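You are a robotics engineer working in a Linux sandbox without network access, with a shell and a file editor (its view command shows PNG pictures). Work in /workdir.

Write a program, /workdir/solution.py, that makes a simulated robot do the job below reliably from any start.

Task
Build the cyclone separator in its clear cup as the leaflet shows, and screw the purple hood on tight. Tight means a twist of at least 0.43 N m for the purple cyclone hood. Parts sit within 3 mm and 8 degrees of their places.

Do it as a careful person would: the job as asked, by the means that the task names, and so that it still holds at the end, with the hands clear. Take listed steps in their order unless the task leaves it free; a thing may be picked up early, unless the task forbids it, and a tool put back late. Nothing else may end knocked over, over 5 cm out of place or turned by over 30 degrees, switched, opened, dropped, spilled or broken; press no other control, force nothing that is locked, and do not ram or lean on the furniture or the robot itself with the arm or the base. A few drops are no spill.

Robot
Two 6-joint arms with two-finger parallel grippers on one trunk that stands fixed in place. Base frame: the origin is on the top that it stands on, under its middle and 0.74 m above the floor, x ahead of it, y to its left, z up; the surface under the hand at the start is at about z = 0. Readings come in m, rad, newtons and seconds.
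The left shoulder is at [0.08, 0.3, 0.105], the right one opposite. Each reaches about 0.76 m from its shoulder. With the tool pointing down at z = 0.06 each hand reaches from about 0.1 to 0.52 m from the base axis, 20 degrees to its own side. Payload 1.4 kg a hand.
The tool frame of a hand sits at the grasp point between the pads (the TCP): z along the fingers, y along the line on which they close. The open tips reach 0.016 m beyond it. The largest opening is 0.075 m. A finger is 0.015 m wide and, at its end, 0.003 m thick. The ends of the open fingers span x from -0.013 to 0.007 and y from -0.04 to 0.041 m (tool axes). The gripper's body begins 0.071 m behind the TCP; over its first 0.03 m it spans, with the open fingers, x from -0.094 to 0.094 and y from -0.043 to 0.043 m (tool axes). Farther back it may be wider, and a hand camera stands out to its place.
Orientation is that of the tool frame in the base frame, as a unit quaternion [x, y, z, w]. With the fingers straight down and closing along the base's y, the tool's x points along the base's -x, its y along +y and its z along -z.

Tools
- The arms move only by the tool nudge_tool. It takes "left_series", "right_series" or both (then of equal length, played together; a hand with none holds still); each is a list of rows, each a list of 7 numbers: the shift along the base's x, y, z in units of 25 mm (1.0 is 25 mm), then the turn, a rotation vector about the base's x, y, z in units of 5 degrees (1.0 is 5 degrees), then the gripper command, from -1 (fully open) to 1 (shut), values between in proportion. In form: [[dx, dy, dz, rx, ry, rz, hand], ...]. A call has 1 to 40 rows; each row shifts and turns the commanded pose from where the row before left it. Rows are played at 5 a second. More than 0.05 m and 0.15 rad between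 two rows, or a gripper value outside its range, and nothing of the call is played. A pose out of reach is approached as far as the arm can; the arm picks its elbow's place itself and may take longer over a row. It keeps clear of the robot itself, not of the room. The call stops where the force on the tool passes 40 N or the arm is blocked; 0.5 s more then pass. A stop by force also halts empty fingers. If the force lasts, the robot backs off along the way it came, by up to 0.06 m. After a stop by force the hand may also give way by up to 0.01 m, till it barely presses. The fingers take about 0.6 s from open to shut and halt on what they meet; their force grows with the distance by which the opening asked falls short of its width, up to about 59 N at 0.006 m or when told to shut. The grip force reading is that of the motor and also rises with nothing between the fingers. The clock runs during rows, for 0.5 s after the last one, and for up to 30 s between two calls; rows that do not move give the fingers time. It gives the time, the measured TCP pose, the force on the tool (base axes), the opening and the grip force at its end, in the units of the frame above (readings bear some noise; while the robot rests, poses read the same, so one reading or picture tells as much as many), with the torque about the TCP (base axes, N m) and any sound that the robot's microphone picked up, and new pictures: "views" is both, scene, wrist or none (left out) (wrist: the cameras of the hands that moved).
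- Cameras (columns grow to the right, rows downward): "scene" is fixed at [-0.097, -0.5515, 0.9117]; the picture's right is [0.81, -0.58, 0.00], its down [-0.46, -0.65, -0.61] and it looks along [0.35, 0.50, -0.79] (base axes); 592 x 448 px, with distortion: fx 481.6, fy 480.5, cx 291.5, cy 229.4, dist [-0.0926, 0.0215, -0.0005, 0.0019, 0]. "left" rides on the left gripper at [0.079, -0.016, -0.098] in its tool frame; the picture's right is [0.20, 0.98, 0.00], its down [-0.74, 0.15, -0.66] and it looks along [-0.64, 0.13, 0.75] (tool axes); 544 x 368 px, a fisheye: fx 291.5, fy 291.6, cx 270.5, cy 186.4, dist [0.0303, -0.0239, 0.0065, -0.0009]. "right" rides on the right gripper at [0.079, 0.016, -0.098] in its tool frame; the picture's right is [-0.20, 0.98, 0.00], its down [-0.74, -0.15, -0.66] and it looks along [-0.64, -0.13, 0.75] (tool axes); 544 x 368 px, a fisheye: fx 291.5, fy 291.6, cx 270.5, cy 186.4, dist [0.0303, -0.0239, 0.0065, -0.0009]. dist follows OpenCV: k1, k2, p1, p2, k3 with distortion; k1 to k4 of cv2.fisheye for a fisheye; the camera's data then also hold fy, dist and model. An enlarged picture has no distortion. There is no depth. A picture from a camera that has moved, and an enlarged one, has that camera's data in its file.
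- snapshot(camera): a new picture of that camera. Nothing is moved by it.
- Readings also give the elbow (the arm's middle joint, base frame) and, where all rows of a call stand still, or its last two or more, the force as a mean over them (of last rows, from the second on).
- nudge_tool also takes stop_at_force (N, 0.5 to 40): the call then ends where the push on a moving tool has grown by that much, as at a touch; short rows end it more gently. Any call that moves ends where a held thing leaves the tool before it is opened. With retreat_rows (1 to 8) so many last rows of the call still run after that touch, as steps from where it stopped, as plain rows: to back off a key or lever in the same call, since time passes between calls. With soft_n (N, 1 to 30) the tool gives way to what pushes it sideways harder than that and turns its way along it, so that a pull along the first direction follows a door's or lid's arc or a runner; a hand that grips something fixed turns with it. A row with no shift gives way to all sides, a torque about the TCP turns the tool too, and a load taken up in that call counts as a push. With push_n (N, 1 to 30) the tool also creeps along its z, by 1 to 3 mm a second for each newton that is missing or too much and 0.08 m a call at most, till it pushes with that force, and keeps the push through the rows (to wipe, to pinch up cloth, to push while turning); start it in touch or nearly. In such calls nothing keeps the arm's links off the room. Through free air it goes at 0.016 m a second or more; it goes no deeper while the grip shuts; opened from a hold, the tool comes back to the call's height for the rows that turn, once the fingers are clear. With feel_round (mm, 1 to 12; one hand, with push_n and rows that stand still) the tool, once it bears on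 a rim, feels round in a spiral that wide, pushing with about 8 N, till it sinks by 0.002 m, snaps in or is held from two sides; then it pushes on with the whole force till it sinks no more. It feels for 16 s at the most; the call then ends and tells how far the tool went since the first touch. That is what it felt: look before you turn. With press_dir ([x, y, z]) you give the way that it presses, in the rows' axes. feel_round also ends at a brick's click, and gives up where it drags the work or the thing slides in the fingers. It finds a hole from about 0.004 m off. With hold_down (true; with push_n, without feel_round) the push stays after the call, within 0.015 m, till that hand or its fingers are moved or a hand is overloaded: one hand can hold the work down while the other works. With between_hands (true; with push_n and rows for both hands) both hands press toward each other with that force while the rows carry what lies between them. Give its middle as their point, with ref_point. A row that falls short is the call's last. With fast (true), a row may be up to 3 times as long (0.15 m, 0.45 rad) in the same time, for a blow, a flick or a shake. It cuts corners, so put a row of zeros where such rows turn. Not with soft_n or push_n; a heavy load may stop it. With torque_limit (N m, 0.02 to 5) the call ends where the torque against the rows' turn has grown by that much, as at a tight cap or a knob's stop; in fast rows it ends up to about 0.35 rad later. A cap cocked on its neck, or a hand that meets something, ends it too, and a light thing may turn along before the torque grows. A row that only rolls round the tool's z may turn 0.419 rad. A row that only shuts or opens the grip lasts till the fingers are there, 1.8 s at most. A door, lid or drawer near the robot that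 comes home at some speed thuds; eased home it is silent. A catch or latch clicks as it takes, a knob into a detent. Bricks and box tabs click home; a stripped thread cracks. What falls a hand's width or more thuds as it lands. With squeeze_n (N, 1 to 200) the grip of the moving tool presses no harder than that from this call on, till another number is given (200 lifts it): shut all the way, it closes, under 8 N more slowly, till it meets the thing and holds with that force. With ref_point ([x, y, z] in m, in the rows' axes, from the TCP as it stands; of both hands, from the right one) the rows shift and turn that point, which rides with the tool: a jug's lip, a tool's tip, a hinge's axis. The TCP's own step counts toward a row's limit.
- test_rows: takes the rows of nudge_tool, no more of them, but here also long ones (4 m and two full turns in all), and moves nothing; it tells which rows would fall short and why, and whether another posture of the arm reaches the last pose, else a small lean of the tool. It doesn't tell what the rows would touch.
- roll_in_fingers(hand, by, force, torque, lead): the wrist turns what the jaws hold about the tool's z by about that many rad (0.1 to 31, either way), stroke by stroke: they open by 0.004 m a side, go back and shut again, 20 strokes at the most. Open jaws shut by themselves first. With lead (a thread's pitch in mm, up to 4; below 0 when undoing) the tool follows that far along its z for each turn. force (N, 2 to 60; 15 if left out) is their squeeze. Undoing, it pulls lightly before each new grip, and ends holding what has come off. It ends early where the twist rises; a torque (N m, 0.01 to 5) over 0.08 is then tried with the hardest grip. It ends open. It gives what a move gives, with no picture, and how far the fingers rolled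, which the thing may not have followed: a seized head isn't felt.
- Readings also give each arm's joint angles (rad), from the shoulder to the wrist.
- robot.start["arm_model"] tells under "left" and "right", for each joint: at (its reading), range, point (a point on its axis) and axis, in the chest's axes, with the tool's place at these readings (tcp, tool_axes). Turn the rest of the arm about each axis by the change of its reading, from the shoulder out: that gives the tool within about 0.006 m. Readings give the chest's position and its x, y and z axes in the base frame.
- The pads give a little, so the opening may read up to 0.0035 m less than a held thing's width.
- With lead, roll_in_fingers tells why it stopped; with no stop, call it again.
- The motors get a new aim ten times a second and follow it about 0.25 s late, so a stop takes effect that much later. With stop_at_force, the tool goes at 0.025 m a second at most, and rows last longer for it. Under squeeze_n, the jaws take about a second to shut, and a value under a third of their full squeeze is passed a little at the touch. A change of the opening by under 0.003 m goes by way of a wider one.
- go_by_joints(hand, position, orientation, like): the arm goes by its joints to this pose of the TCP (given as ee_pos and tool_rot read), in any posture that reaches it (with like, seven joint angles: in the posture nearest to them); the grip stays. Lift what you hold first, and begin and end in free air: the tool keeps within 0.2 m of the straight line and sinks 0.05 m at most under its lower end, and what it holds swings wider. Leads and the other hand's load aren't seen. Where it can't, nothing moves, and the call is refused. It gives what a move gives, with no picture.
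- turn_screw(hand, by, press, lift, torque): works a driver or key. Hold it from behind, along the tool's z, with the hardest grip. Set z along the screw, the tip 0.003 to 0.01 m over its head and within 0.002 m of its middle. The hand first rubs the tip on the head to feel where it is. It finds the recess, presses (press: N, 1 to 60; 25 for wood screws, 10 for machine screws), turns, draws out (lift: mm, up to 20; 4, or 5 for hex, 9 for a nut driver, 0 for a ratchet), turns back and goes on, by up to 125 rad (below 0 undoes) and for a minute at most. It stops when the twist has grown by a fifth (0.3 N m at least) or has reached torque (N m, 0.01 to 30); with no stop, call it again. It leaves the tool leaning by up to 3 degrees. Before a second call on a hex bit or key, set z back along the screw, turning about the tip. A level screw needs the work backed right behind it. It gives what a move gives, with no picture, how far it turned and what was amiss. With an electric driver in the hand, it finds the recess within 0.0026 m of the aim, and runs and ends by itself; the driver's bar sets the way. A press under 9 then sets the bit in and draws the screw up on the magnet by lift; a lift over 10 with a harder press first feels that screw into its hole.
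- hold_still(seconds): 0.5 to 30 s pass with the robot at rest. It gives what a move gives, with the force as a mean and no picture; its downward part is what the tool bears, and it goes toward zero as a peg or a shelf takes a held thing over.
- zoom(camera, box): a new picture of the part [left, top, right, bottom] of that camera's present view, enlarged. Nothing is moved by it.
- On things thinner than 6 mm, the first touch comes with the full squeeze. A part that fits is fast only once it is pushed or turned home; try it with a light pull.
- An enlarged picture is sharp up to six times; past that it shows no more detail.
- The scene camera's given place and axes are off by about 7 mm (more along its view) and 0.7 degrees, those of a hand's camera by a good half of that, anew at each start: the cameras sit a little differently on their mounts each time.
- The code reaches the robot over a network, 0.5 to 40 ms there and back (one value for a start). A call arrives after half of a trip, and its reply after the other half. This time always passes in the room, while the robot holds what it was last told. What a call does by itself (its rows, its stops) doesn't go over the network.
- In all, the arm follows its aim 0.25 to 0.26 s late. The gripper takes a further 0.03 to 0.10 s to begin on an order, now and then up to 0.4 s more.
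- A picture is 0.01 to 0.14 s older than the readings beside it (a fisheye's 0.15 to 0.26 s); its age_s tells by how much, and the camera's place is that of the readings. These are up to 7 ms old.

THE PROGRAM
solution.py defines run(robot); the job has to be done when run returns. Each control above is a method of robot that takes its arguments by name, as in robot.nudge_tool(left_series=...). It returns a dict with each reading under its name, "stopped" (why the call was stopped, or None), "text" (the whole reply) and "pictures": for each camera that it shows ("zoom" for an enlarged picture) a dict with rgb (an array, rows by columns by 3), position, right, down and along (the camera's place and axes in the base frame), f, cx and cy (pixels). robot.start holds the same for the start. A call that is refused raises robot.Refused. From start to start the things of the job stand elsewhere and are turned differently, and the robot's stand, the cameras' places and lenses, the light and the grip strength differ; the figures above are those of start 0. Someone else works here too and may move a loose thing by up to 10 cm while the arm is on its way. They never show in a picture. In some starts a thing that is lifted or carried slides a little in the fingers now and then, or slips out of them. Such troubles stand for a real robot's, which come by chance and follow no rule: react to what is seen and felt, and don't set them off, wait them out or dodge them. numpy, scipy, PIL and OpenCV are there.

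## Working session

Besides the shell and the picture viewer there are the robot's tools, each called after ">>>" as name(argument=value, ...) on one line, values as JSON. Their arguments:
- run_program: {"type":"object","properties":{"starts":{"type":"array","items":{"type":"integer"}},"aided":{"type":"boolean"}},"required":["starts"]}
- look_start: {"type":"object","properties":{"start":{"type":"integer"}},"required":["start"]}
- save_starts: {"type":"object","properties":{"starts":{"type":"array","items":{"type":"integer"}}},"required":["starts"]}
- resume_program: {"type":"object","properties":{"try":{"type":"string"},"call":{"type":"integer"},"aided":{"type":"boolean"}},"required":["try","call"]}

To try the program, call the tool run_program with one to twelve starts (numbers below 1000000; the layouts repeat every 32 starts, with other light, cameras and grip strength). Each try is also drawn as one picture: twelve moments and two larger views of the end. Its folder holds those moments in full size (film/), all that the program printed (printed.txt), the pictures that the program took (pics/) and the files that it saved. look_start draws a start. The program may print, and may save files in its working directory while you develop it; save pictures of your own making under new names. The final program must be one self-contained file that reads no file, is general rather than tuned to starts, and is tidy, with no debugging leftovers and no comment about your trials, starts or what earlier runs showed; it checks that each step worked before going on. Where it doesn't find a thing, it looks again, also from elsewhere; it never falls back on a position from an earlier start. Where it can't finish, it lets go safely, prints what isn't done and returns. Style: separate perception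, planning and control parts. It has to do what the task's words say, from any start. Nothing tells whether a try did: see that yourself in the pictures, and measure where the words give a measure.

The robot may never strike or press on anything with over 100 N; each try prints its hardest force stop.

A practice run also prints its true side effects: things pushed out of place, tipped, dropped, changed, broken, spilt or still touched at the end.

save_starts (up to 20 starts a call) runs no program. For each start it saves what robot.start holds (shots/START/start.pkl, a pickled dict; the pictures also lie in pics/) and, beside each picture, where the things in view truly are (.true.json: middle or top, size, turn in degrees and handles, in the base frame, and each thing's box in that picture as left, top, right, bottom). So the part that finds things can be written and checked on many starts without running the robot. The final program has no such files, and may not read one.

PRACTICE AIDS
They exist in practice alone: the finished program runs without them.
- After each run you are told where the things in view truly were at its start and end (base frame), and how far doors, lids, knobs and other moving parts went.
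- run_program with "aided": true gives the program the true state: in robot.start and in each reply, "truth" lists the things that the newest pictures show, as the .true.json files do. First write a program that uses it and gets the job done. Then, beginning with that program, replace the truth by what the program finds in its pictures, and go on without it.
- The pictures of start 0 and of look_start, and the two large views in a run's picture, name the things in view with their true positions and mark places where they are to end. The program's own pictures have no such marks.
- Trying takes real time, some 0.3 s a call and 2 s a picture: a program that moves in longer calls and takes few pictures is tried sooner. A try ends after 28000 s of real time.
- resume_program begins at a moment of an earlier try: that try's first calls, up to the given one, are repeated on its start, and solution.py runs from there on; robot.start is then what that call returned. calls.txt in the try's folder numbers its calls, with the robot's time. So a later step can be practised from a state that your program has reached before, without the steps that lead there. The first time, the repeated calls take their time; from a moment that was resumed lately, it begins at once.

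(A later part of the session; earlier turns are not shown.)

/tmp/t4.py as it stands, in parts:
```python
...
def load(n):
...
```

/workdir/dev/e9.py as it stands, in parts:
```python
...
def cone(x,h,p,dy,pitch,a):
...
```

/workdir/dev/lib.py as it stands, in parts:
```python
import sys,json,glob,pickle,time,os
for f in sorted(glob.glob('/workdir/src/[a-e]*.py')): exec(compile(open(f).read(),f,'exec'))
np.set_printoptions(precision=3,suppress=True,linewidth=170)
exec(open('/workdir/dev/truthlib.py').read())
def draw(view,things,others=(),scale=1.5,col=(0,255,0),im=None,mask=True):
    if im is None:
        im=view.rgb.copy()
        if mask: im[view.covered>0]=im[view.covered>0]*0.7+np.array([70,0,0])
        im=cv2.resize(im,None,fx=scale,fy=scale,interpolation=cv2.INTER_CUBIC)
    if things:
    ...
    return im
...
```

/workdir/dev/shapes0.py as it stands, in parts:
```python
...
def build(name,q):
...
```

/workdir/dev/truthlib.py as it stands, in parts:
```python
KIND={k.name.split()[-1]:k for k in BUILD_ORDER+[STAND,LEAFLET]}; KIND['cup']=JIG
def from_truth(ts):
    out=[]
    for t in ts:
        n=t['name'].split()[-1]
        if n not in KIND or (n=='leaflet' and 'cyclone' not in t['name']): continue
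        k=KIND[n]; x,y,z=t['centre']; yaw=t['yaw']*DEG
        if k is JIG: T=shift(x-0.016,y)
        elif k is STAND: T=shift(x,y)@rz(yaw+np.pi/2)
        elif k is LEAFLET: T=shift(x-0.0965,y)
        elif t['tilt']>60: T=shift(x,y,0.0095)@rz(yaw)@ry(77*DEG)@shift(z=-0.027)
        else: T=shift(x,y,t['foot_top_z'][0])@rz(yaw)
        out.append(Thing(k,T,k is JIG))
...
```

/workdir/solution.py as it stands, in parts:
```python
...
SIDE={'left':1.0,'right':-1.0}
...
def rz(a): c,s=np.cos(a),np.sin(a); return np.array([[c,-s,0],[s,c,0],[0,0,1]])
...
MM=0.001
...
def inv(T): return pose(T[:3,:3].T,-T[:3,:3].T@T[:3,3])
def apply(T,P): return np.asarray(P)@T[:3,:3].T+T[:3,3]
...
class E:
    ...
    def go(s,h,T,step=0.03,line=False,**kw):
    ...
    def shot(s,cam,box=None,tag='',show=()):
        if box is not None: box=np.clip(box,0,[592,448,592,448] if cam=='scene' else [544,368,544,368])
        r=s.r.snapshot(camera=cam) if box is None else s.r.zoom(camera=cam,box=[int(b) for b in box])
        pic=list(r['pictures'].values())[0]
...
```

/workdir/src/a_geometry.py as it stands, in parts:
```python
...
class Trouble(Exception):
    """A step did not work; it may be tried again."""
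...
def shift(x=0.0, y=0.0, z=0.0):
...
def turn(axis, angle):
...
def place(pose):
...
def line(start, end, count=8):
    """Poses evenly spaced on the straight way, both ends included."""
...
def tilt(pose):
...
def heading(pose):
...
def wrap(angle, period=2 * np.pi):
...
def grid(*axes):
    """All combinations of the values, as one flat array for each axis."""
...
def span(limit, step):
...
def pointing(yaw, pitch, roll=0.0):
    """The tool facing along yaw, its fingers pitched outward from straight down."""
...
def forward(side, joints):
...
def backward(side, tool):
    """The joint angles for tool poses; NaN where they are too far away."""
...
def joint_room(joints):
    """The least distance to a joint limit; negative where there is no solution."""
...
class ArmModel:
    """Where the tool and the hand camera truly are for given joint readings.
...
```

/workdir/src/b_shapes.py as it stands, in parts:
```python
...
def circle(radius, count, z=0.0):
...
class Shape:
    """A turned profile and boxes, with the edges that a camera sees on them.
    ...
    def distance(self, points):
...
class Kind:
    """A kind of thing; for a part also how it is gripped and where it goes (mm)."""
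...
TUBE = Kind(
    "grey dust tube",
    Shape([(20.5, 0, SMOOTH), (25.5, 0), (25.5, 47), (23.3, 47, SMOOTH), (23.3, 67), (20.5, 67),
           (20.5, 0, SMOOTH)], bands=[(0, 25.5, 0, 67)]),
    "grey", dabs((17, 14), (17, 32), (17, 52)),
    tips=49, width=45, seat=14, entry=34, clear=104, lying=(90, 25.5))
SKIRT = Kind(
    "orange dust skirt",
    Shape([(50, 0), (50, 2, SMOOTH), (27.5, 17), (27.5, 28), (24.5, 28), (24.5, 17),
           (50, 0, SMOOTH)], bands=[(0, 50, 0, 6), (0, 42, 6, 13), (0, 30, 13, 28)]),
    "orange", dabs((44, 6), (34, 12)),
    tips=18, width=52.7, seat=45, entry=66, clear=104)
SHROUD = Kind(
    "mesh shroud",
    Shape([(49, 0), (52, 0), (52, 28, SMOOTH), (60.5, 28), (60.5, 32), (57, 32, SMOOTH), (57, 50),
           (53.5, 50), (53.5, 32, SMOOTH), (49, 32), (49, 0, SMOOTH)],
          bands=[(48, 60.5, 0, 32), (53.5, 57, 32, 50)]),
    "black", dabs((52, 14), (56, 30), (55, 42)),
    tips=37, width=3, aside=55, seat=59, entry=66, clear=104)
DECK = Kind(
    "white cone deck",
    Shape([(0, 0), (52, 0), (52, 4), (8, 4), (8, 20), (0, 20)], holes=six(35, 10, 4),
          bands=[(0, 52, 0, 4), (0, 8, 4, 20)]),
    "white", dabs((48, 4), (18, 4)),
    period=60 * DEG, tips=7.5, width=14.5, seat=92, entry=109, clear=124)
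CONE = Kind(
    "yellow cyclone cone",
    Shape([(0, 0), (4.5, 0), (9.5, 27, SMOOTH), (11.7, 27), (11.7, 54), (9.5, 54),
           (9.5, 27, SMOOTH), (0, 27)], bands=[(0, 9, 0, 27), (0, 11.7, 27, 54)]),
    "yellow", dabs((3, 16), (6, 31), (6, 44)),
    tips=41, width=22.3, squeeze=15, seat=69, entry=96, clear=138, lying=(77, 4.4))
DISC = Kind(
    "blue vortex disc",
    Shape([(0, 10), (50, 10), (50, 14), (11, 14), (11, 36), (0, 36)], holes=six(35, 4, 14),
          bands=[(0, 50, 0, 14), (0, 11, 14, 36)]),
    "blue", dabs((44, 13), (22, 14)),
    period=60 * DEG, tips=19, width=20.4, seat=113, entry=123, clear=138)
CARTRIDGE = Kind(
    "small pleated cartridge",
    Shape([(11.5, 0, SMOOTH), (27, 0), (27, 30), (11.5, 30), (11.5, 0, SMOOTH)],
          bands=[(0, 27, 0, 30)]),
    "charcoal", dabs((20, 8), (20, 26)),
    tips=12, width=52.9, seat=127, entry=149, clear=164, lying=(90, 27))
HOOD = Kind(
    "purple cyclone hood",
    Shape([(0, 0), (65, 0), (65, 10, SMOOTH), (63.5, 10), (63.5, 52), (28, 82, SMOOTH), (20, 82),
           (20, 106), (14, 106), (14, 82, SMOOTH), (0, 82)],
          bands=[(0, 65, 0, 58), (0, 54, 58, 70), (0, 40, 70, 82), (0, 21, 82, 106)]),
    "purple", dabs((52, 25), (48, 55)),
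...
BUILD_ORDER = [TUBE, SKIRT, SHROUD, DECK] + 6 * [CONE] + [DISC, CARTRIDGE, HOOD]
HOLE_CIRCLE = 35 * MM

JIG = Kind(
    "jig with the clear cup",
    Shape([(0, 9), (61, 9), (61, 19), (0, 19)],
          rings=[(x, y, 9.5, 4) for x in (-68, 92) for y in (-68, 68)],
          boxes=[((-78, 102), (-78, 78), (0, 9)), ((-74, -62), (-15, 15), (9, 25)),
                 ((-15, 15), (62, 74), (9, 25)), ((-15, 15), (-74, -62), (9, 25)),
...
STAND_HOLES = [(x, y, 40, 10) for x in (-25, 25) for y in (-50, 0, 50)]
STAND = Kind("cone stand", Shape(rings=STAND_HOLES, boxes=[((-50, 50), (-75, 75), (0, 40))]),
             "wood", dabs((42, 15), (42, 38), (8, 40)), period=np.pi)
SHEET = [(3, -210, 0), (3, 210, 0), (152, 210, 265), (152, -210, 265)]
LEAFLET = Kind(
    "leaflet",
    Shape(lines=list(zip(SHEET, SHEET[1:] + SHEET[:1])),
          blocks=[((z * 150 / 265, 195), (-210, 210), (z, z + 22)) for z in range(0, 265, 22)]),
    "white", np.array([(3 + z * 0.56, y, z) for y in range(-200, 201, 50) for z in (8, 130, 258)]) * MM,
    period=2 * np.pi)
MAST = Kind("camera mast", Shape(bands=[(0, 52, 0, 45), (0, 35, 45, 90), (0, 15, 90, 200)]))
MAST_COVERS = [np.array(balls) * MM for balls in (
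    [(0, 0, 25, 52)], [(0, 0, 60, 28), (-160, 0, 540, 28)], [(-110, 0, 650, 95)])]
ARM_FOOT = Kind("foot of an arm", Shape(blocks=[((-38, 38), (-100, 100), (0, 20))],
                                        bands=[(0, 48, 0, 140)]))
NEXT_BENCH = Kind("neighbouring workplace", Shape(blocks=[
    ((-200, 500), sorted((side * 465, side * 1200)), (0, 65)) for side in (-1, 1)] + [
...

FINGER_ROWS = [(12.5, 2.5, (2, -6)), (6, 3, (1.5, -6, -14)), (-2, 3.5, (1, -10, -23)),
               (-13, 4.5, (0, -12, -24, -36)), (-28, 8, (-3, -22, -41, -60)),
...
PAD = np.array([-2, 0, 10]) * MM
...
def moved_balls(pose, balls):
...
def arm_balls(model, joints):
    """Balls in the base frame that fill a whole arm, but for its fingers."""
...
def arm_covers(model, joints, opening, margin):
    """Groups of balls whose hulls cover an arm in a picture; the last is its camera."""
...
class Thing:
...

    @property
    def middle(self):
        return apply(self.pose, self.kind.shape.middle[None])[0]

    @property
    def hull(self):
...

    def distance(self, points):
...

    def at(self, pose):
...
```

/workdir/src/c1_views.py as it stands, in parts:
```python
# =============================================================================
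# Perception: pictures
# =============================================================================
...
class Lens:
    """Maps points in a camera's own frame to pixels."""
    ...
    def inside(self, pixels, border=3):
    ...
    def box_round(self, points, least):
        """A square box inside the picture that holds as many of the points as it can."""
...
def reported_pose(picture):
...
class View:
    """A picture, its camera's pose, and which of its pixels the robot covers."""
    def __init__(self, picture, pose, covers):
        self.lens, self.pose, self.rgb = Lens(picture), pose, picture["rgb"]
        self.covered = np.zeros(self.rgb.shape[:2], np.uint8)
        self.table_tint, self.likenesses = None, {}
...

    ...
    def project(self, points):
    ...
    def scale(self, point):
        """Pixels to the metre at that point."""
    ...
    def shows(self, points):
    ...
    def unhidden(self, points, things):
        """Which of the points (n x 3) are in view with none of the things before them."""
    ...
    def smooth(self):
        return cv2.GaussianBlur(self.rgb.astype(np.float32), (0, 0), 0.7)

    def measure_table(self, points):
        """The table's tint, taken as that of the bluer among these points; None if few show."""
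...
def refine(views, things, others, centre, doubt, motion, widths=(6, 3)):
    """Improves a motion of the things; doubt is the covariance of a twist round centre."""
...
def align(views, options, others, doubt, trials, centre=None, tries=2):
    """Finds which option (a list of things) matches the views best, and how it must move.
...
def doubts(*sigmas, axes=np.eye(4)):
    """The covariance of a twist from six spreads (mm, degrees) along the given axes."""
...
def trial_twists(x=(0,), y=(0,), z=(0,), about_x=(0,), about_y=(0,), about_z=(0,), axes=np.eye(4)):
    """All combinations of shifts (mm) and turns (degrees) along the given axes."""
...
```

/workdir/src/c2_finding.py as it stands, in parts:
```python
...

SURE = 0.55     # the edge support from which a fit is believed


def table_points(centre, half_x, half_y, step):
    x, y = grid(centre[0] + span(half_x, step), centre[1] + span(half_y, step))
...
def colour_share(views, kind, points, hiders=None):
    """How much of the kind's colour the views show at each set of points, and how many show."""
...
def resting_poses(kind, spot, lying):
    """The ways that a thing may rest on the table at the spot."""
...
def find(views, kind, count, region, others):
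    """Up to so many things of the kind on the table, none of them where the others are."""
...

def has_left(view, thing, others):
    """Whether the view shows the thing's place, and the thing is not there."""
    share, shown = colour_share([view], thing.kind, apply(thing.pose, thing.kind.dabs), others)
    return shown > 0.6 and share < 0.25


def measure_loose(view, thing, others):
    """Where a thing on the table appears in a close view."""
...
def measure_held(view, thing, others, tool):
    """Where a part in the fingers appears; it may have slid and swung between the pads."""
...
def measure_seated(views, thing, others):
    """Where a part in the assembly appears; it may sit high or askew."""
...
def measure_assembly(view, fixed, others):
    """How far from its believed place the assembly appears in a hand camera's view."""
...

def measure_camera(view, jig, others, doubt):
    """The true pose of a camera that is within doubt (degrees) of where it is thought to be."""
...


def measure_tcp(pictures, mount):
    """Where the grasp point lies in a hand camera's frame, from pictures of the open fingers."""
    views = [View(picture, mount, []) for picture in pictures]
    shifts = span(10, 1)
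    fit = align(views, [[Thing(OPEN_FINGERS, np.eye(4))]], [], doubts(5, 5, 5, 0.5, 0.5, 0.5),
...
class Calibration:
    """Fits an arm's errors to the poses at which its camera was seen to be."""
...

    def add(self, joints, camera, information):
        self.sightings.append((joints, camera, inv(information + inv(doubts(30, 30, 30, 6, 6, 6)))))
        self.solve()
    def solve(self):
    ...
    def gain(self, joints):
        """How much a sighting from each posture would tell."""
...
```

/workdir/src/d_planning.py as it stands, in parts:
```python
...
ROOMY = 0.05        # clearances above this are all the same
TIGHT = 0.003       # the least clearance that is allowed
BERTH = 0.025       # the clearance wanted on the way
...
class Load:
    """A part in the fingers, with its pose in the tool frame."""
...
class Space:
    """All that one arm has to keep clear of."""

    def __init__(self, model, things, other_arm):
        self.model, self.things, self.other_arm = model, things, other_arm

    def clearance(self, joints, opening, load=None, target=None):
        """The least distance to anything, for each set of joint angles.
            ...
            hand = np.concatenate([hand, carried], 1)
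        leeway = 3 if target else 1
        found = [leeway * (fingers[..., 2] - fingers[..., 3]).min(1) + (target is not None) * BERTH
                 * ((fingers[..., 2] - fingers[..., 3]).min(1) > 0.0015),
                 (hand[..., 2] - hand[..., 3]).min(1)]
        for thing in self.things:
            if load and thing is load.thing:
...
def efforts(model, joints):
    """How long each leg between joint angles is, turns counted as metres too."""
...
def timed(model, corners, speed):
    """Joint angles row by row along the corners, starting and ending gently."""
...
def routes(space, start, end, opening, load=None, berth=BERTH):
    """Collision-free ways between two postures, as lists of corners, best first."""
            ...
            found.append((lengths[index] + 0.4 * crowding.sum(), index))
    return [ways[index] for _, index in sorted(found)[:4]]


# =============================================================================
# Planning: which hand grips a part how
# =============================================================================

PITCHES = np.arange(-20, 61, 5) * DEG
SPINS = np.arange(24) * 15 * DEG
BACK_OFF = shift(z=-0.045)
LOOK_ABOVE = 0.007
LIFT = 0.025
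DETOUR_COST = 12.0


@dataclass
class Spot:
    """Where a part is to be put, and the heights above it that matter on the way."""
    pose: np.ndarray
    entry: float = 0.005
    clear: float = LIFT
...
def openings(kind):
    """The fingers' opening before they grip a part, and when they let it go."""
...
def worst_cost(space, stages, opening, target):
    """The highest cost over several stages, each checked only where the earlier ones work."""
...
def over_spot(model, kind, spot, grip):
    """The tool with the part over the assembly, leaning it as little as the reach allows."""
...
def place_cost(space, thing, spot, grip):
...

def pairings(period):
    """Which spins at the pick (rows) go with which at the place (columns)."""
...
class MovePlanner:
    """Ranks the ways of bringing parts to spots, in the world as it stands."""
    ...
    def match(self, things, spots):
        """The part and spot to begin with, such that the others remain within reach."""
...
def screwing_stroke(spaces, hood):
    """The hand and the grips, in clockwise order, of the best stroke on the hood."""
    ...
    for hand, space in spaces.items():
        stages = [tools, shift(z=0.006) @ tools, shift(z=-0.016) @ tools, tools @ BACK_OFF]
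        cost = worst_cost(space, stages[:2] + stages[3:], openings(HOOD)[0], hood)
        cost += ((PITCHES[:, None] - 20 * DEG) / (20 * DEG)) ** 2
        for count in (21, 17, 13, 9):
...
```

View /tmp/m.png

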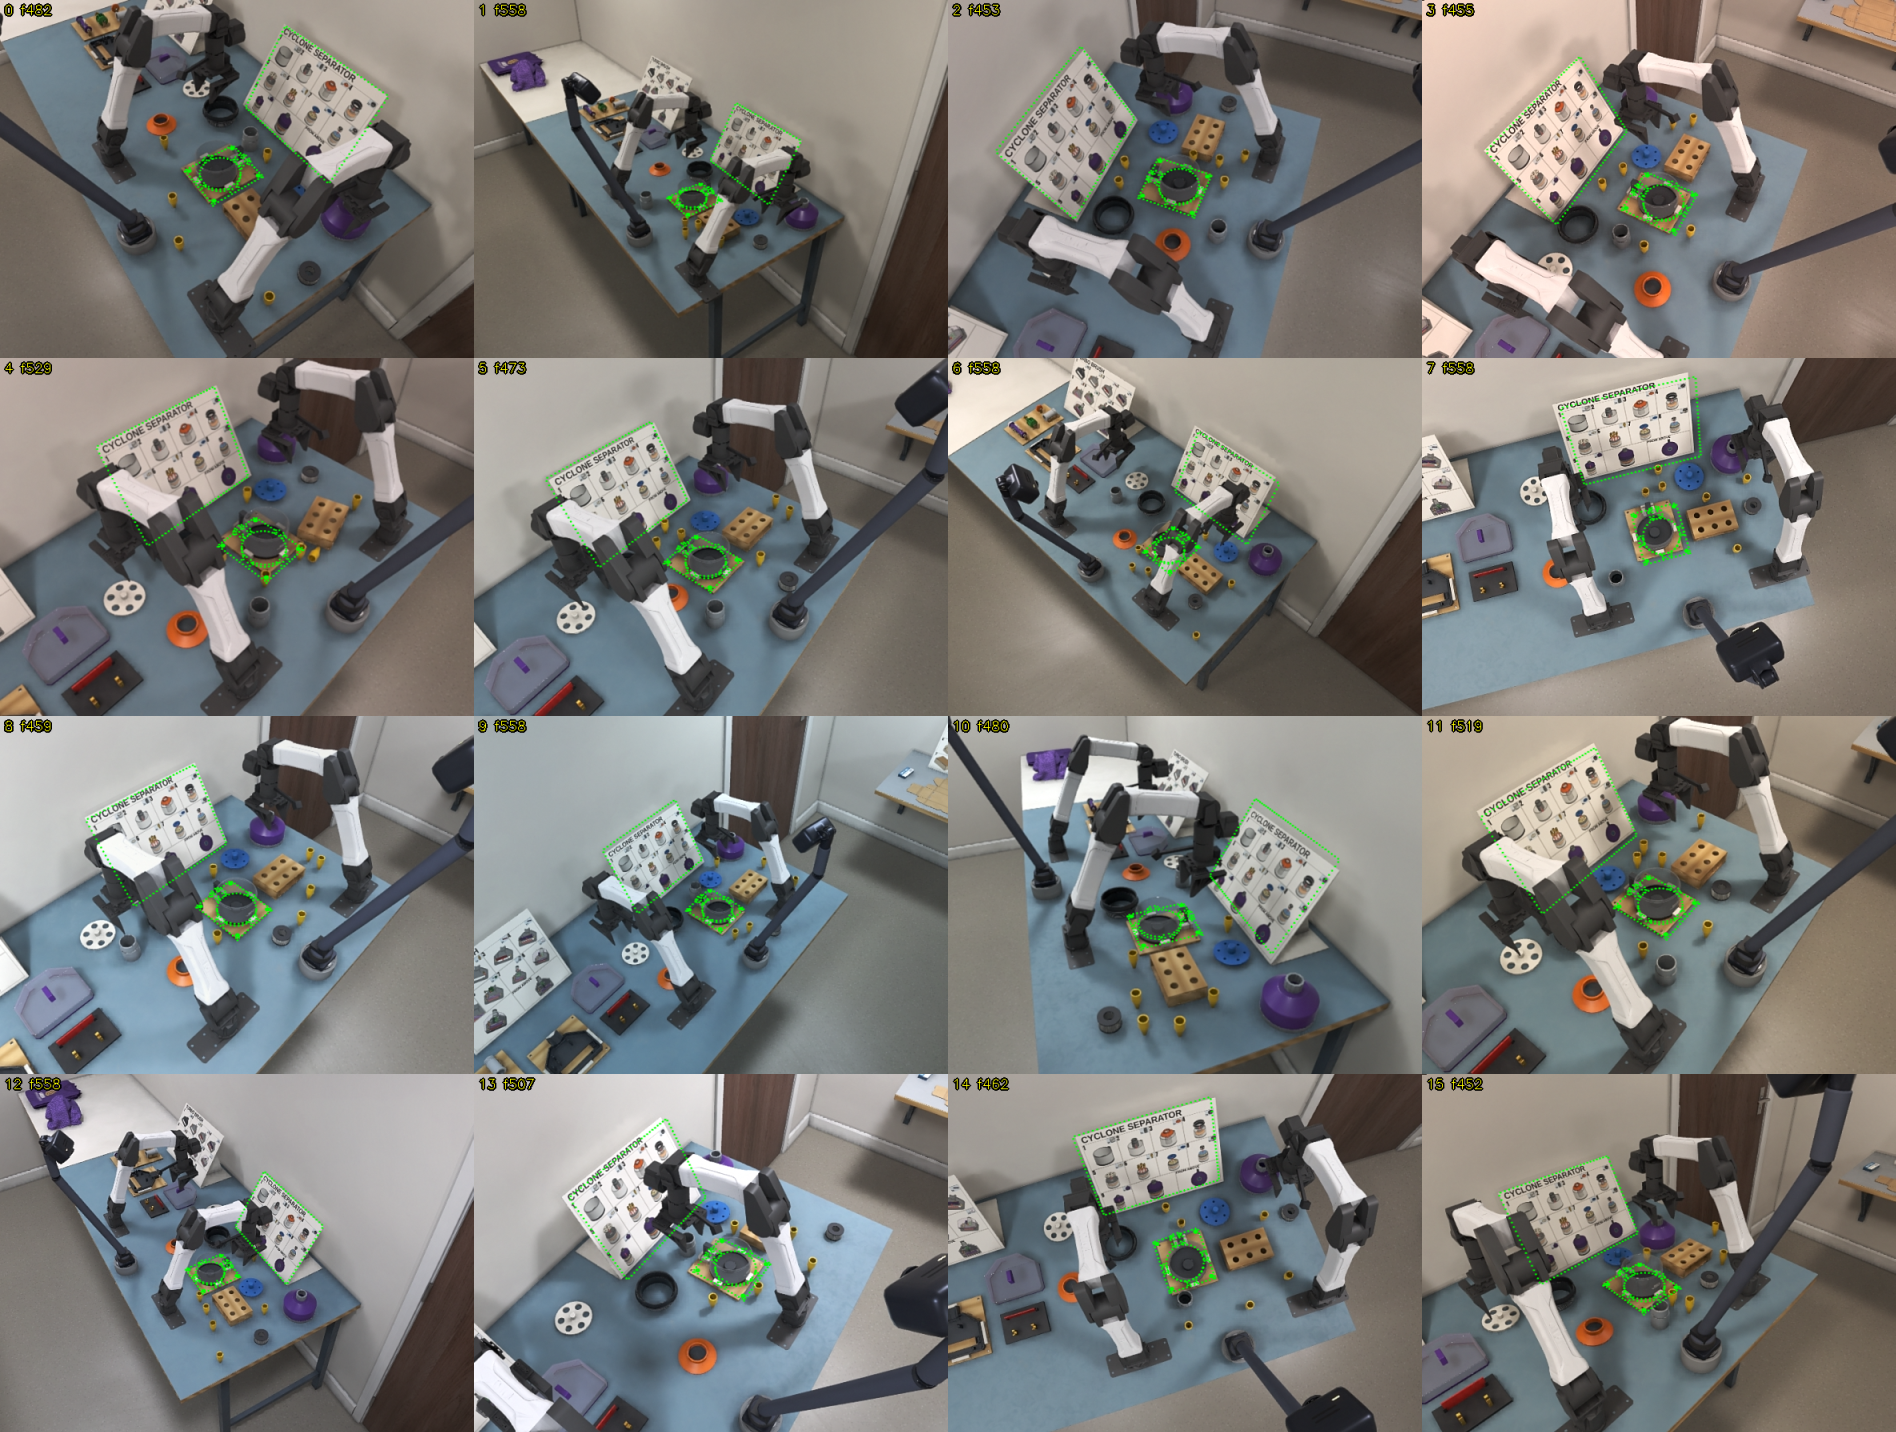

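```bash
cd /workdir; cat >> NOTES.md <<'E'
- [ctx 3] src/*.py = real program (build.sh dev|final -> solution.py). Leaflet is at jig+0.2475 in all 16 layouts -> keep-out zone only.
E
python3 - <<'E'
import re
p='src/b_shapes.py'; s=open(p).read()
s=s.replace("tips=18, width=52.7, seat=45, entry=66, clear=104)","tips=18, width=52.7, seat=45, entry=89, clear=104)")
s=s.replace("tips=37, width=3, aside=55, seat=59, entry=66, clear=104)","tips=37, width=3, aside=55, seat=59, entry=89, clear=104)")
a=s.index("SHEET = ["); b=s.index("MAST = Kind")
s=s[:a]+s[b:]
a=s.index("NEXT_BENCH = Kind"); b=s.index("FINGER_ROWS")
s=s[:a]+'''LEAFLET_ZONE = Kind("zone of the leaflet, behind the jig", Shape(
    blocks=[((247 + z * 0.566, 460), (-212, 212), (z, z + 22)) for z in range(0, 265, 22)]))
NEIGHBOUR_ZONES = Kind("neighbouring workplaces, beside the jig", Shape(
    blocks=[(x, sorted((side * y, side * 1200)), (0, top)) for side in (-1, 1)
            for x, y, top in (((-200, 500), 465, 65), ((170, 500), 620, 280))]))

'''+s[b:]
open(p,'w').write(s)
p='src/d_planning.py'; s=open(p).read()
s=s.replace('''    """All that one arm has to keep clear of."""

    def __init__(self, model, things, other_arm):
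        self.model, self.things, self.other_arm = model, things, other_arm
''','''    """All that one arm has to keep clear of; the hand also stays above the floor."""

    def __init__(self, model, things, other_arm, floor=0.0):
        self.model, self.things, self.other_arm, self.floor = model, things, other_arm, floor
''')
s=s.replace('''        leeway = 3 if target else 1
        found = [leeway * (fingers[..., 2] - fingers[..., 3]).min(1) + (target is not None) * BERTH
                 * ((fingers[..., 2] - fingers[..., 3]).min(1) > 0.0015),
                 (hand[..., 2] - hand[..., 3]).min(1)]
''','''        leeway = 3 if target else 1
        tips = (fingers[..., 2] - fingers[..., 3]).min(1) - self.floor
        found = [np.where(tips > 0.0015, ROOMY, tips) if target else tips,
                 (hand[..., 2] - hand[..., 3]).min(1) - self.floor]
''')
s=s.replace('''    return [ways[index] for _, index in sorted(found)[:4]]
''','''    return [ways[index] for _, index in sorted(found)[:4]]


def parking(side, outward):
    """A high, folded posture, turned away from the other arm by so many degrees."""
    return backward(side, shift(*BASE * (1, side, 0)) @ rz(side * outward * DEG)
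                    @ shift(0.25, 0, 0.28) @ pointing(0, 40 * DEG))


def lookouts(space, count=2500):
    """Assorted postures in which the hand is well clear of everything."""
    low, high = (-110, 0.1, 0.14, -75, -10, -25), (110, 0.5, 0.32, 75, 55, 25)
    azimuth, radius, height, yaw, pitch, roll = np.random.default_rng(0).uniform(
        low, high, (count, 6)).T
    joints = space.model.solve(shift(*space.model.foot) @ rz(azimuth * DEG)
                               @ shift(radius, 0, height)
                               @ pointing(yaw * DEG, pitch * DEG, roll * DEG))
    joints = joints[joint_room(joints) > 0.07]
    return joints[space.clearance(joints, FULL_OPENING) > BERTH]
''')
s=s.replace('''        stages = [tools, shift(z=0.006) @ tools, shift(z=-0.016) @ tools, tools @ BACK_OFF]
        cost = worst_cost(space, stages[:2] + stages[3:], openings(HOOD)[0], hood)
''','''        stages = [tools, shift(z=0.006) @ tools, tools @ BACK_OFF]
        cost = worst_cost(space, stages, openings(HOOD)[0], hood)
''')
open(p,'w').write(s)
p='dev/truthlib.py'; s=open(p).read()
s=s.replace("BUILD_ORDER+[STAND,LEAFLET]","BUILD_ORDER+[STAND]").replace(" or (n=='leaflet' and 'cyclone' not in t['name'])","").replace("        elif k is LEAFLET: T=shift(x-0.0965,y)\n","")
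open(p,'w').write(s)
E
cat > src/e_control.py <<'E'


# =============================================================================
# Control: one arm
# =============================================================================

FRICTION_LAG = np.array([0.3, 0.75, 0.5, 0.45, 0.3, 0.3]) * DEG
BACKLASH = np.array([0.175, 0, 0, 0, 0, 0]) * DEG
TRAVEL, CARRY, APPROACH, INSERT = 0.2, 0.15, 0.06, 0.03     # metres a second
ROW_UNITS = np.repeat([25 * MM, 5 * DEG], 3)
MOST_ROWS = 40


class Link:
    """The robot and its latest readings."""

    def __init__(self, robot):
        self.robot, self.readings = robot, dict(robot.start)

    def call(self, control, **arguments):
        try:
            reply = getattr(self.robot, control)(**arguments)
        except self.robot.Refused as refusal:
            raise Trouble(f"{control} was refused: {refusal}") from None
        self.readings.update(reply)
        return reply


class Arm:
    """Moves one arm through joint angles, making up for the lag of its soft joints."""

    def __init__(self, link, name):
        self.link, self.name, self.side = link, name, SIDE[name]
        self.aim = self.readout
        self.trend = np.zeros(6, int)                       # the way each joint last turned
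        self.lags = np.outer((0, 1, -1), FRICTION_LAG)      # one row for each trend
        self.opening, self.load = FULL_OPENING, None
        self.parking = parking(self.side, 45)
        camera = reported_pose(link.readings["pictures"][name])
        tool = shift(*self.read("ee_pos"))
        tool[:3, :3] = Rotation.from_quat(self.read("tool_rot")).as_matrix()
        self.calibration = Calibration(ArmModel(self.side, inv(tool) @ camera))

    def read(self, what):
        return np.array(self.link.readings[f"{self.name}_{what}"])

    @property
    def readout(self):
        return np.delete(self.read("joint angles"), 2)

    @property
    def joints(self):
        return self.readout - self.trend * BACKLASH

    @property
    def model(self):
        return self.calibration.model

    @property
    def tool(self):
        return self.model.tool(self.joints)

    @property
    def width(self):
        return float(self.read("gripper_width"))

    @property
    def held(self):
        """The part in the fingers, where it now is."""
        return self.load.thing.at(self.tool @ self.load.pose)

    def series(self, aims):
        poses = forward(self.side, np.vstack([self.aim, aims]))
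        fingers = np.full(len(aims), 1 - 2 * self.opening / FULL_OPENING)
        rows = np.c_[gap(poses[1:], poses[:-1]) / ROW_UNITS, fingers]
        return {f"{self.name}_series": rows.tolist()}

    def reaches(self, postures):
        """Whether the robot itself would let the arm take these postures in turn."""
        return "every row is in reach" in self.link.call("test_rows", **self.series(postures))["text"]

    def play(self, aims, **options):
        aims = np.vstack([self.aim, aims])
        parts = (efforts(self.model, aims) / 0.044).astype(int) + 1
        aims = np.vstack([np.linspace(a, b, n + 1)[1:] for a, b, n in zip(aims, aims[1:], parts)])
        for first in range(0, len(aims), MOST_ROWS):
            batch = aims[first:first + MOST_ROWS]
            stopped = self.link.call("nudge_tool", **self.series(batch), **options)["stopped"]
            self.aim = self.readout if stopped else batch[-1]
            if stopped:
                raise Trouble(f"the {self.name} arm was stopped: {stopped}")

    def reset_aim(self):
        """Makes the robot's commanded pose the present one, from which rows then count."""
        aim = self.readout
        tool = forward(self.side, aim)
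        self.link.call("go_by_joints", hand=self.name, position=place(tool).tolist(),
                       orientation=Rotation.from_matrix(tool[:3, :3]).as_quat().tolist(),
                       like=self.read("joint angles").tolist())
        self.aim = aim

    def follow(self, corners, speed, touching=False):
        """Moves through the joint angles, aiming ahead of each joint that has to turn."""
        reached = self.joints
        aim = self.readout + np.clip(self.aim - self.readout, self.lags[-1], self.lags[1])
        aims, driven, each = [], np.zeros(6, bool), np.arange(6)
        for joints in timed(self.model, np.vstack([reached, corners]), speed)[1:]:
            ahead = joints - reached
            turns = (np.abs(ahead) > 0.1 * DEG) | (driven & (ahead * self.trend > 0))
            self.trend = np.where(turns, np.sign(ahead), self.trend).astype(int)
            reached, driven = np.where(turns, joints, reached), driven | turns
            aim = np.where(turns, joints + self.trend * BACKLASH + self.lags[self.trend, each], aim)
            aims.append(aim)
        self.play(aims + [aim] * (speed > INSERT))
        if touching:
            return
        if efforts(self.model, np.array([self.joints, corners[-1]]))[0] > 0.016:
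            self.reset_aim()
            raise Trouble(f"the {self.name} arm fell short")
        surprise = driven * np.clip(self.aim - self.readout - self.lags[self.trend, each], -DEG, DEG)
        self.lags[self.trend, each] += 0.5 * surprise
        self.lags[-self.trend, each] += 0.2 * surprise

    def straight(self, tools, speed, touching=False):
        """Moves the tool in straight lines through the poses."""
        tools = [self.tool, *tools]
        corners = self.model.solve(np.vstack([line(a, b)[1:] for a, b in zip(tools, tools[1:])]))
        if joint_room(corners).min() < -0.01:
            raise Trouble(f"the {self.name} arm cannot reach that far")
        self.follow(corners, speed, touching)

    def settle(self, tool, point, tolerance):
        """Corrects the tool till a point on it is within the tolerance, seen from above."""
        for _ in range(3):
            if norm((apply(self.tool, point[None]) - apply(tool, point[None]))[0, :2]) < tolerance:
                break
            self.straight([tool], INSERT)

    def set_fingers(self, opening, **options):
        self.opening = opening
        self.play([self.aim] * 3, **options)

    def holds(self, kind):
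        return self.opening == 0 and abs(self.width / MM - kind.width) < min(3.5, 0.7 * kind.width)

    def grip(self, thing):
        self.set_fingers(0.0, squeeze_n=thing.kind.squeeze)
        if not self.holds(thing.kind):
            raise Trouble(f"the fingers closed to {self.width / MM:.0f} mm")
        self.load = Load(thing, inv(self.tool) @ thing.pose)

    def let_go(self, opening):
        """Stops pressing, then opens the fingers."""
        self.play([self.readout])
        self.load = None
        self.set_fingers(opening)


# =============================================================================
# Control: the hands' ways over the bench
# =============================================================================

TALLEST_PART = 0.11


class Mover:
    """Brings one hand at a time from posture to posture, while the other is parked."""

    def __init__(self, arms, bench):
        self.arms, self.bench, self.active = arms, bench, None

    def space(self, arm, high=False):
        """What the arm has to avoid; high also keeps it above parts that are not known."""
        other, = (other for other in self.arms.values() if other is not arm)
        return Space(arm.model, self.bench.obstacles, arm_balls(other.model, other.parking),
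                     TALLEST_PART if high else 0.0)

    def spaces(self):
        return {name: self.space(arm) for name, arm in self.arms.items() if arm.calibration.done}

    def rise(self):
        """Lifts both hands from where they start, and parks them."""
        for arm in self.arms.values():
            up = shift(z=0.015) @ arm.tool
            leaning = shift(*place(up)[:2], 0.2) @ pointing(0, 25 * DEG)
            arm.follow(arm.model.solve(np.array([up, leaning])), CARRY, touching=True)
            arm.reset_aim()
            arm.follow([arm.parking], TRAVEL)

    def travel(self, arm, end, opening=None):
        if joint_room(end) < 0:
            raise Trouble(f"the {arm.name} arm cannot reach that far")
        if self.active not in (None, arm):
            self.park(self.active)
        if opening is not None:
            arm.opening = opening
        width = max(arm.opening, arm.width)
        space = self.space(arm, high=bool(self.bench.missing()))
        if space.clearance(np.array([arm.joints, end]), width, arm.load).min() < TIGHT:
            space = self.space(arm)
        for way in routes(space, arm.joints, end, width, arm.load):
            if arm.reaches(timed(arm.model, way, 0.4)[1:]):
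                self.active = arm
                arm.follow(way[1:], CARRY if arm.load else TRAVEL)
                return
        raise Trouble(f"no free way was found for the {arm.name} arm")

    def park(self, arm):
        self.travel(arm, arm.parking)
        self.active = None

    def back_off(self, arm):
        """Draws the hand back along its fingers, or else upward, as far as it can."""
        tools = np.array([arm.tool @ BACK_OFF, shift(z=0.045) @ arm.tool, shift(z=0.02) @ arm.tool])
        for tool in tools[joint_room(arm.model.solve(tools)) > 0][:1]:
            arm.straight([tool], APPROACH)
E
python3 - <<'E'
p='/workdir/src/c2_finding.py'; s=open(p).read()
s=s.replace('''    def add(self, joints, camera, information):''','''    @property
    def done(self):
        return len(self.sightings) >= 3 and self.tcp is not None

    def add(self, joints, camera, information):''')
s=s.replace('''def has_left(view, thing, others):
    """Whether the view shows the thing's place, and the thing is not there."""
    share, shown = colour_share([view], thing.kind, apply(thing.pose, thing.kind.dabs), others)
    return shown > 0.6 and share < 0.25
''','''def has_left(views, thing, others):
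    """Whether the views show the thing's place, and the thing is not there."""
    share, shown = colour_share(views, thing.kind, apply(thing.pose, thing.kind.dabs), others)
    return shown > 0.6 and share < 0.2
''')
open(p,'w').write(s)
E
cat > src/f_scouting.py <<'E'


# =============================================================================
# The job: what is known of the bench
# =============================================================================

SEARCH_ORDER = [STAND, HOOD, SKIRT, DISC, CONE, DECK, SHROUD, CARTRIDGE, TUBE]
BEFORE_THE_ROBOT = ((0.3, 0.0), 0.24, 0.6)


class Bench:
    """The things that have been found, and the spots where parts may go."""

    def __init__(self):
        self.things, self.jig = [], None
        self.robot_base = np.eye(4)

    @property
    def surroundings(self):
        fixtures = [Thing(MAST, self.robot_base)]
        fixtures += [Thing(ARM_FOOT, self.robot_base @ shift(*BASE * (1, side, 0)))
                     for side in SIDE.values()]
        if self.jig:
            fixtures += [Thing(zone, self.jig.pose) for zone in (LEAFLET_ZONE, NEIGHBOUR_ZONES)]
        return fixtures

    @property
    def obstacles(self):
        return self.things + self.surroundings

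    @property
    def region(self):
        """The centre and half sizes of the area in which parts may lie."""
        return (0.3, place(self.jig.pose)[1]), 0.32, 0.46

    @property
    def assembly(self):
        return [thing for thing in self.things if thing.fixed]

    def loose(self, kind):
        return [thing for thing in self.things if thing.kind is kind and not thing.fixed]

    def but(self, *things):
        return [thing for thing in self.things if thing not in things]

    def missing(self):
        """How many of each kind have not been found."""
        lacking = {kind: max(1, BUILD_ORDER.count(kind)) - sum(t.kind is kind for t in self.things)
                   for kind in SEARCH_ORDER}
        return {kind: count for kind, count in lacking.items() if count > 0}

    def free(self, points, radius, things):
        return np.min([thing.distance(points + (0, 0, 0.008)) for thing in things], 0) > radius

    def seats(self, kind):
        """The places in the assembly that are open to a part of this kind."""
        decks = [thing.pose for thing in self.assembly if thing.kind is DECK]
        axis = decks[0] if kind in (CONE, DISC) else self.jig.pose @ rz(np.pi / 2)
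        axis = shift(*place(axis)[:2], kind.seat * MM) @ rz(heading(axis))
        poses = [axis @ shift(*hole) for hole in circle(HOLE_CIRCLE, 6)] if kind is CONE else [axis]
        taken = [place(thing.pose) for thing in self.assembly if thing.kind is kind]
        return [Spot(pose, (kind.entry - kind.seat) * MM, (kind.clear - kind.seat) * MM, True,
                     kind.period) for pose in poses
                if all(norm(place(pose) - other) > 0.015 for other in taken)]

    def stopovers(self, thing, count=12):
        """Spots nearby where the part may be put down, to be gripped anew."""
        kind, others = thing.kind, self.but(thing) + self.surroundings
        points = table_points((0.32, place(self.jig.pose)[1]), 0.2, 0.36, 0.04)
        points = points[self.free(points, kind.shape.size + 0.025, others)]
        points = points[np.argsort(norm(points - thing.middle, axis=1))]
        spots = [Spot(shift(*point)) for point in points[::len(points) // count + 1]]
        if kind is CONE:
            spots = [Spot(stand.pose @ shift(x * MM, y * MM, 0.013), 0.027, 0.045)
                     for stand in self.loose(STAND) for x, y, _, _ in STAND_HOLES]
            spots = [spot for spot in spots if all(
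                norm(place(spot.pose) - place(cone.pose)) > 0.015 for cone in self.loose(CONE))]
        if tilt(thing.pose) > 45 * DEG:
            spots += [Spot(pose) for point in points[:12:6]
                      for pose in resting_poses(kind, point, True)[::3]]
        return spots


# =============================================================================
# The job: taking pictures
# =============================================================================

class Eyes:
    """Takes pictures, and knows where their cameras were and what the robot covers."""

    def __init__(self, link, arms, bench):
        self.link, self.arms, self.bench = link, arms, bench
        self.first_pictures = link.readings["pictures"]
        self.scene_pose = reported_pose(self.first_pictures["scene"])
        self.table_tints = {}

    def pose(self, camera):
        arm = self.arms.get(camera)
        return arm.model.camera(arm.joints) if arm else self.scene_pose

    def view(self, camera, picture):
        covers = [moved_balls(self.bench.robot_base, balls) for balls in MAST_COVERS]
        for name, arm in self.arms.items():
            margin = 0.008 if name != camera else 0.0005 if arm.calibration.done else 0.004
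            groups = arm_covers(arm.model, arm.joints, arm.width, margin)
            covers += groups[:-1] if name == camera else groups
        view = View(picture, self.pose(camera), covers)
        view.table_tint = self.table_tints.get(camera)
        return view

    def wide(self, camera):
        view = self.view(camera, self.link.call("snapshot", camera=camera)["pictures"][camera])
        tint = view.measure_table(table_points(*BEFORE_THE_ROBOT, 0.012))
        if tint is not None:
            view.table_tint = self.table_tints[camera] = tint
        return view

    def zoom(self, camera, box):
        return self.view(camera, self.link.call("zoom", camera=camera, box=box)["pictures"]["zoom"])

    def close(self, camera, points):
        """An enlarged view of the points."""
        lens = Lens(self.first_pictures[camera])
        return self.zoom(camera, lens.box_round(apply(inv(self.pose(camera)), points), 75))

    def tiles(self, region):
        """Enlarged views of the scene camera that together show the region."""
        whole = View(self.first_pictures["scene"], self.scene_pose, [])
        points = table_points(*region, 0.02) + (0, 0, 0.025)
        pixels = whole.project(points[whole.shows(points)])
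        if not len(pixels):
            return []
        picture = np.array([whole.lens.width, whole.lens.height])
        size = picture * np.clip(whole.scale(points.mean(0)) / 1000, 1 / 6, 1)
        low = np.minimum(pixels.min(0) - 0.05 * size, picture - size).clip(0)
        high = np.minimum(pixels.max(0) - 0.95 * size, picture - size).clip(low)
        counts = np.ceil((high - low) / (0.9 * size)).astype(int) + 1
        corners = np.c_[tuple(grid(*map(np.linspace, low, high, counts)))]
        return [self.zoom("scene", [int(value) for value in (*corner, *(corner + size))])
                for corner in corners
                if (np.abs(pixels - corner - size / 2) < 0.45 * size).all(1).sum() > 10]

    def would_show(self, arm, postures, points):
        """Which points the hand camera would show well, from each posture."""
        covers = arm_covers(arm.model, arm.joints, FULL_OPENING, 0.006)[4:-1]
        now = View(self.first_pictures[arm.name], self.pose(arm.name), covers)
        alike = apply(now.pose @ inv(arm.model.camera(postures)), points)
        return now.shows(alike) & now.lens.inside(now.project(alike), 25) & (now.scale(alike) > 600)


# =============================================================================
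# The job: finding the things and keeping track of them
# =============================================================================

class Scout:
    """Looks for things with all three cameras, and checks on them as the work goes on."""

    def __init__(self, arms, bench, eyes, mover):
        self.arms, self.bench, self.eyes, self.mover = arms, bench, eyes, mover

    def survey(self):
        self.find_jig()
        views = self.eyes.tiles(self.bench.region)
        for arm in sorted(self.arms.values(),
                          key=lambda arm: -norm(arm.model.foot - self.bench.jig.middle)):
            views += self.calibrate(arm)
        ready = [arm for arm in self.arms.values() if arm.calibration.done]
        if not ready:
            raise Trouble("no hand camera could make out the jig")
        self.bench.robot_base = shift(*np.mean(
            [place(arm.tool) - arm.read("ee_pos") for arm in ready], 0)[:2])
        self.search(views)

    def parkings(self, arm):
        """Parking postures, first those that hide least from the scene camera."""
        points = table_points(*BEFORE_THE_ROBOT, 0.02)
        postures = [parking(arm.side, outward) for outward in (45, 80, 115)]
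        shown = [View(self.eyes.first_pictures["scene"], self.eyes.scene_pose,
                      arm_covers(arm.model, joints, FULL_OPENING, 0)).shows(points).mean()
                 for joints in postures]
        return [postures[i] for i in np.argsort(0.02 * np.arange(3) - shown)]

    def find_jig(self):
        """Finds the jig, from which all places are then counted."""
        for postures in zip(*map(self.parkings, self.arms.values())):
            for arm, arm.parking in zip(self.arms.values(), postures):
                self.mover.park(arm)
            self.eyes.wide("scene")
            for jig in find(self.eyes.tiles(BEFORE_THE_ROBOT), JIG, 1, BEFORE_THE_ROBOT, []):
                view = self.eyes.close("scene", jig.hull)
                pose, fit = measure_camera(view, jig, 0.5, SCENE_CAMERA_DOUBT)
                if fit.support > SURE:
                    self.eyes.scene_pose, self.bench.jig, jig.fixed = pose, jig, True
                    self.bench.things.append(jig)
                    return
        raise Trouble("the jig with the cup was not found")

    def calibrate(self, arm, wanted=6):
        """Sights the jig from several postures; gives the wide views that were taken."""
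        jig, calibration = self.bench.jig, arm.calibration
        postures = lookouts(self.mover.space(arm, high=True))
        shown = self.eyes.would_show(arm, postures, apply(jig.pose, JIG.dabs)).mean(1)
        postures, shown, views = postures[shown > 0.8], shown[shown > 0.8], []
        for _ in range(min(2 * wanted, len(postures))):
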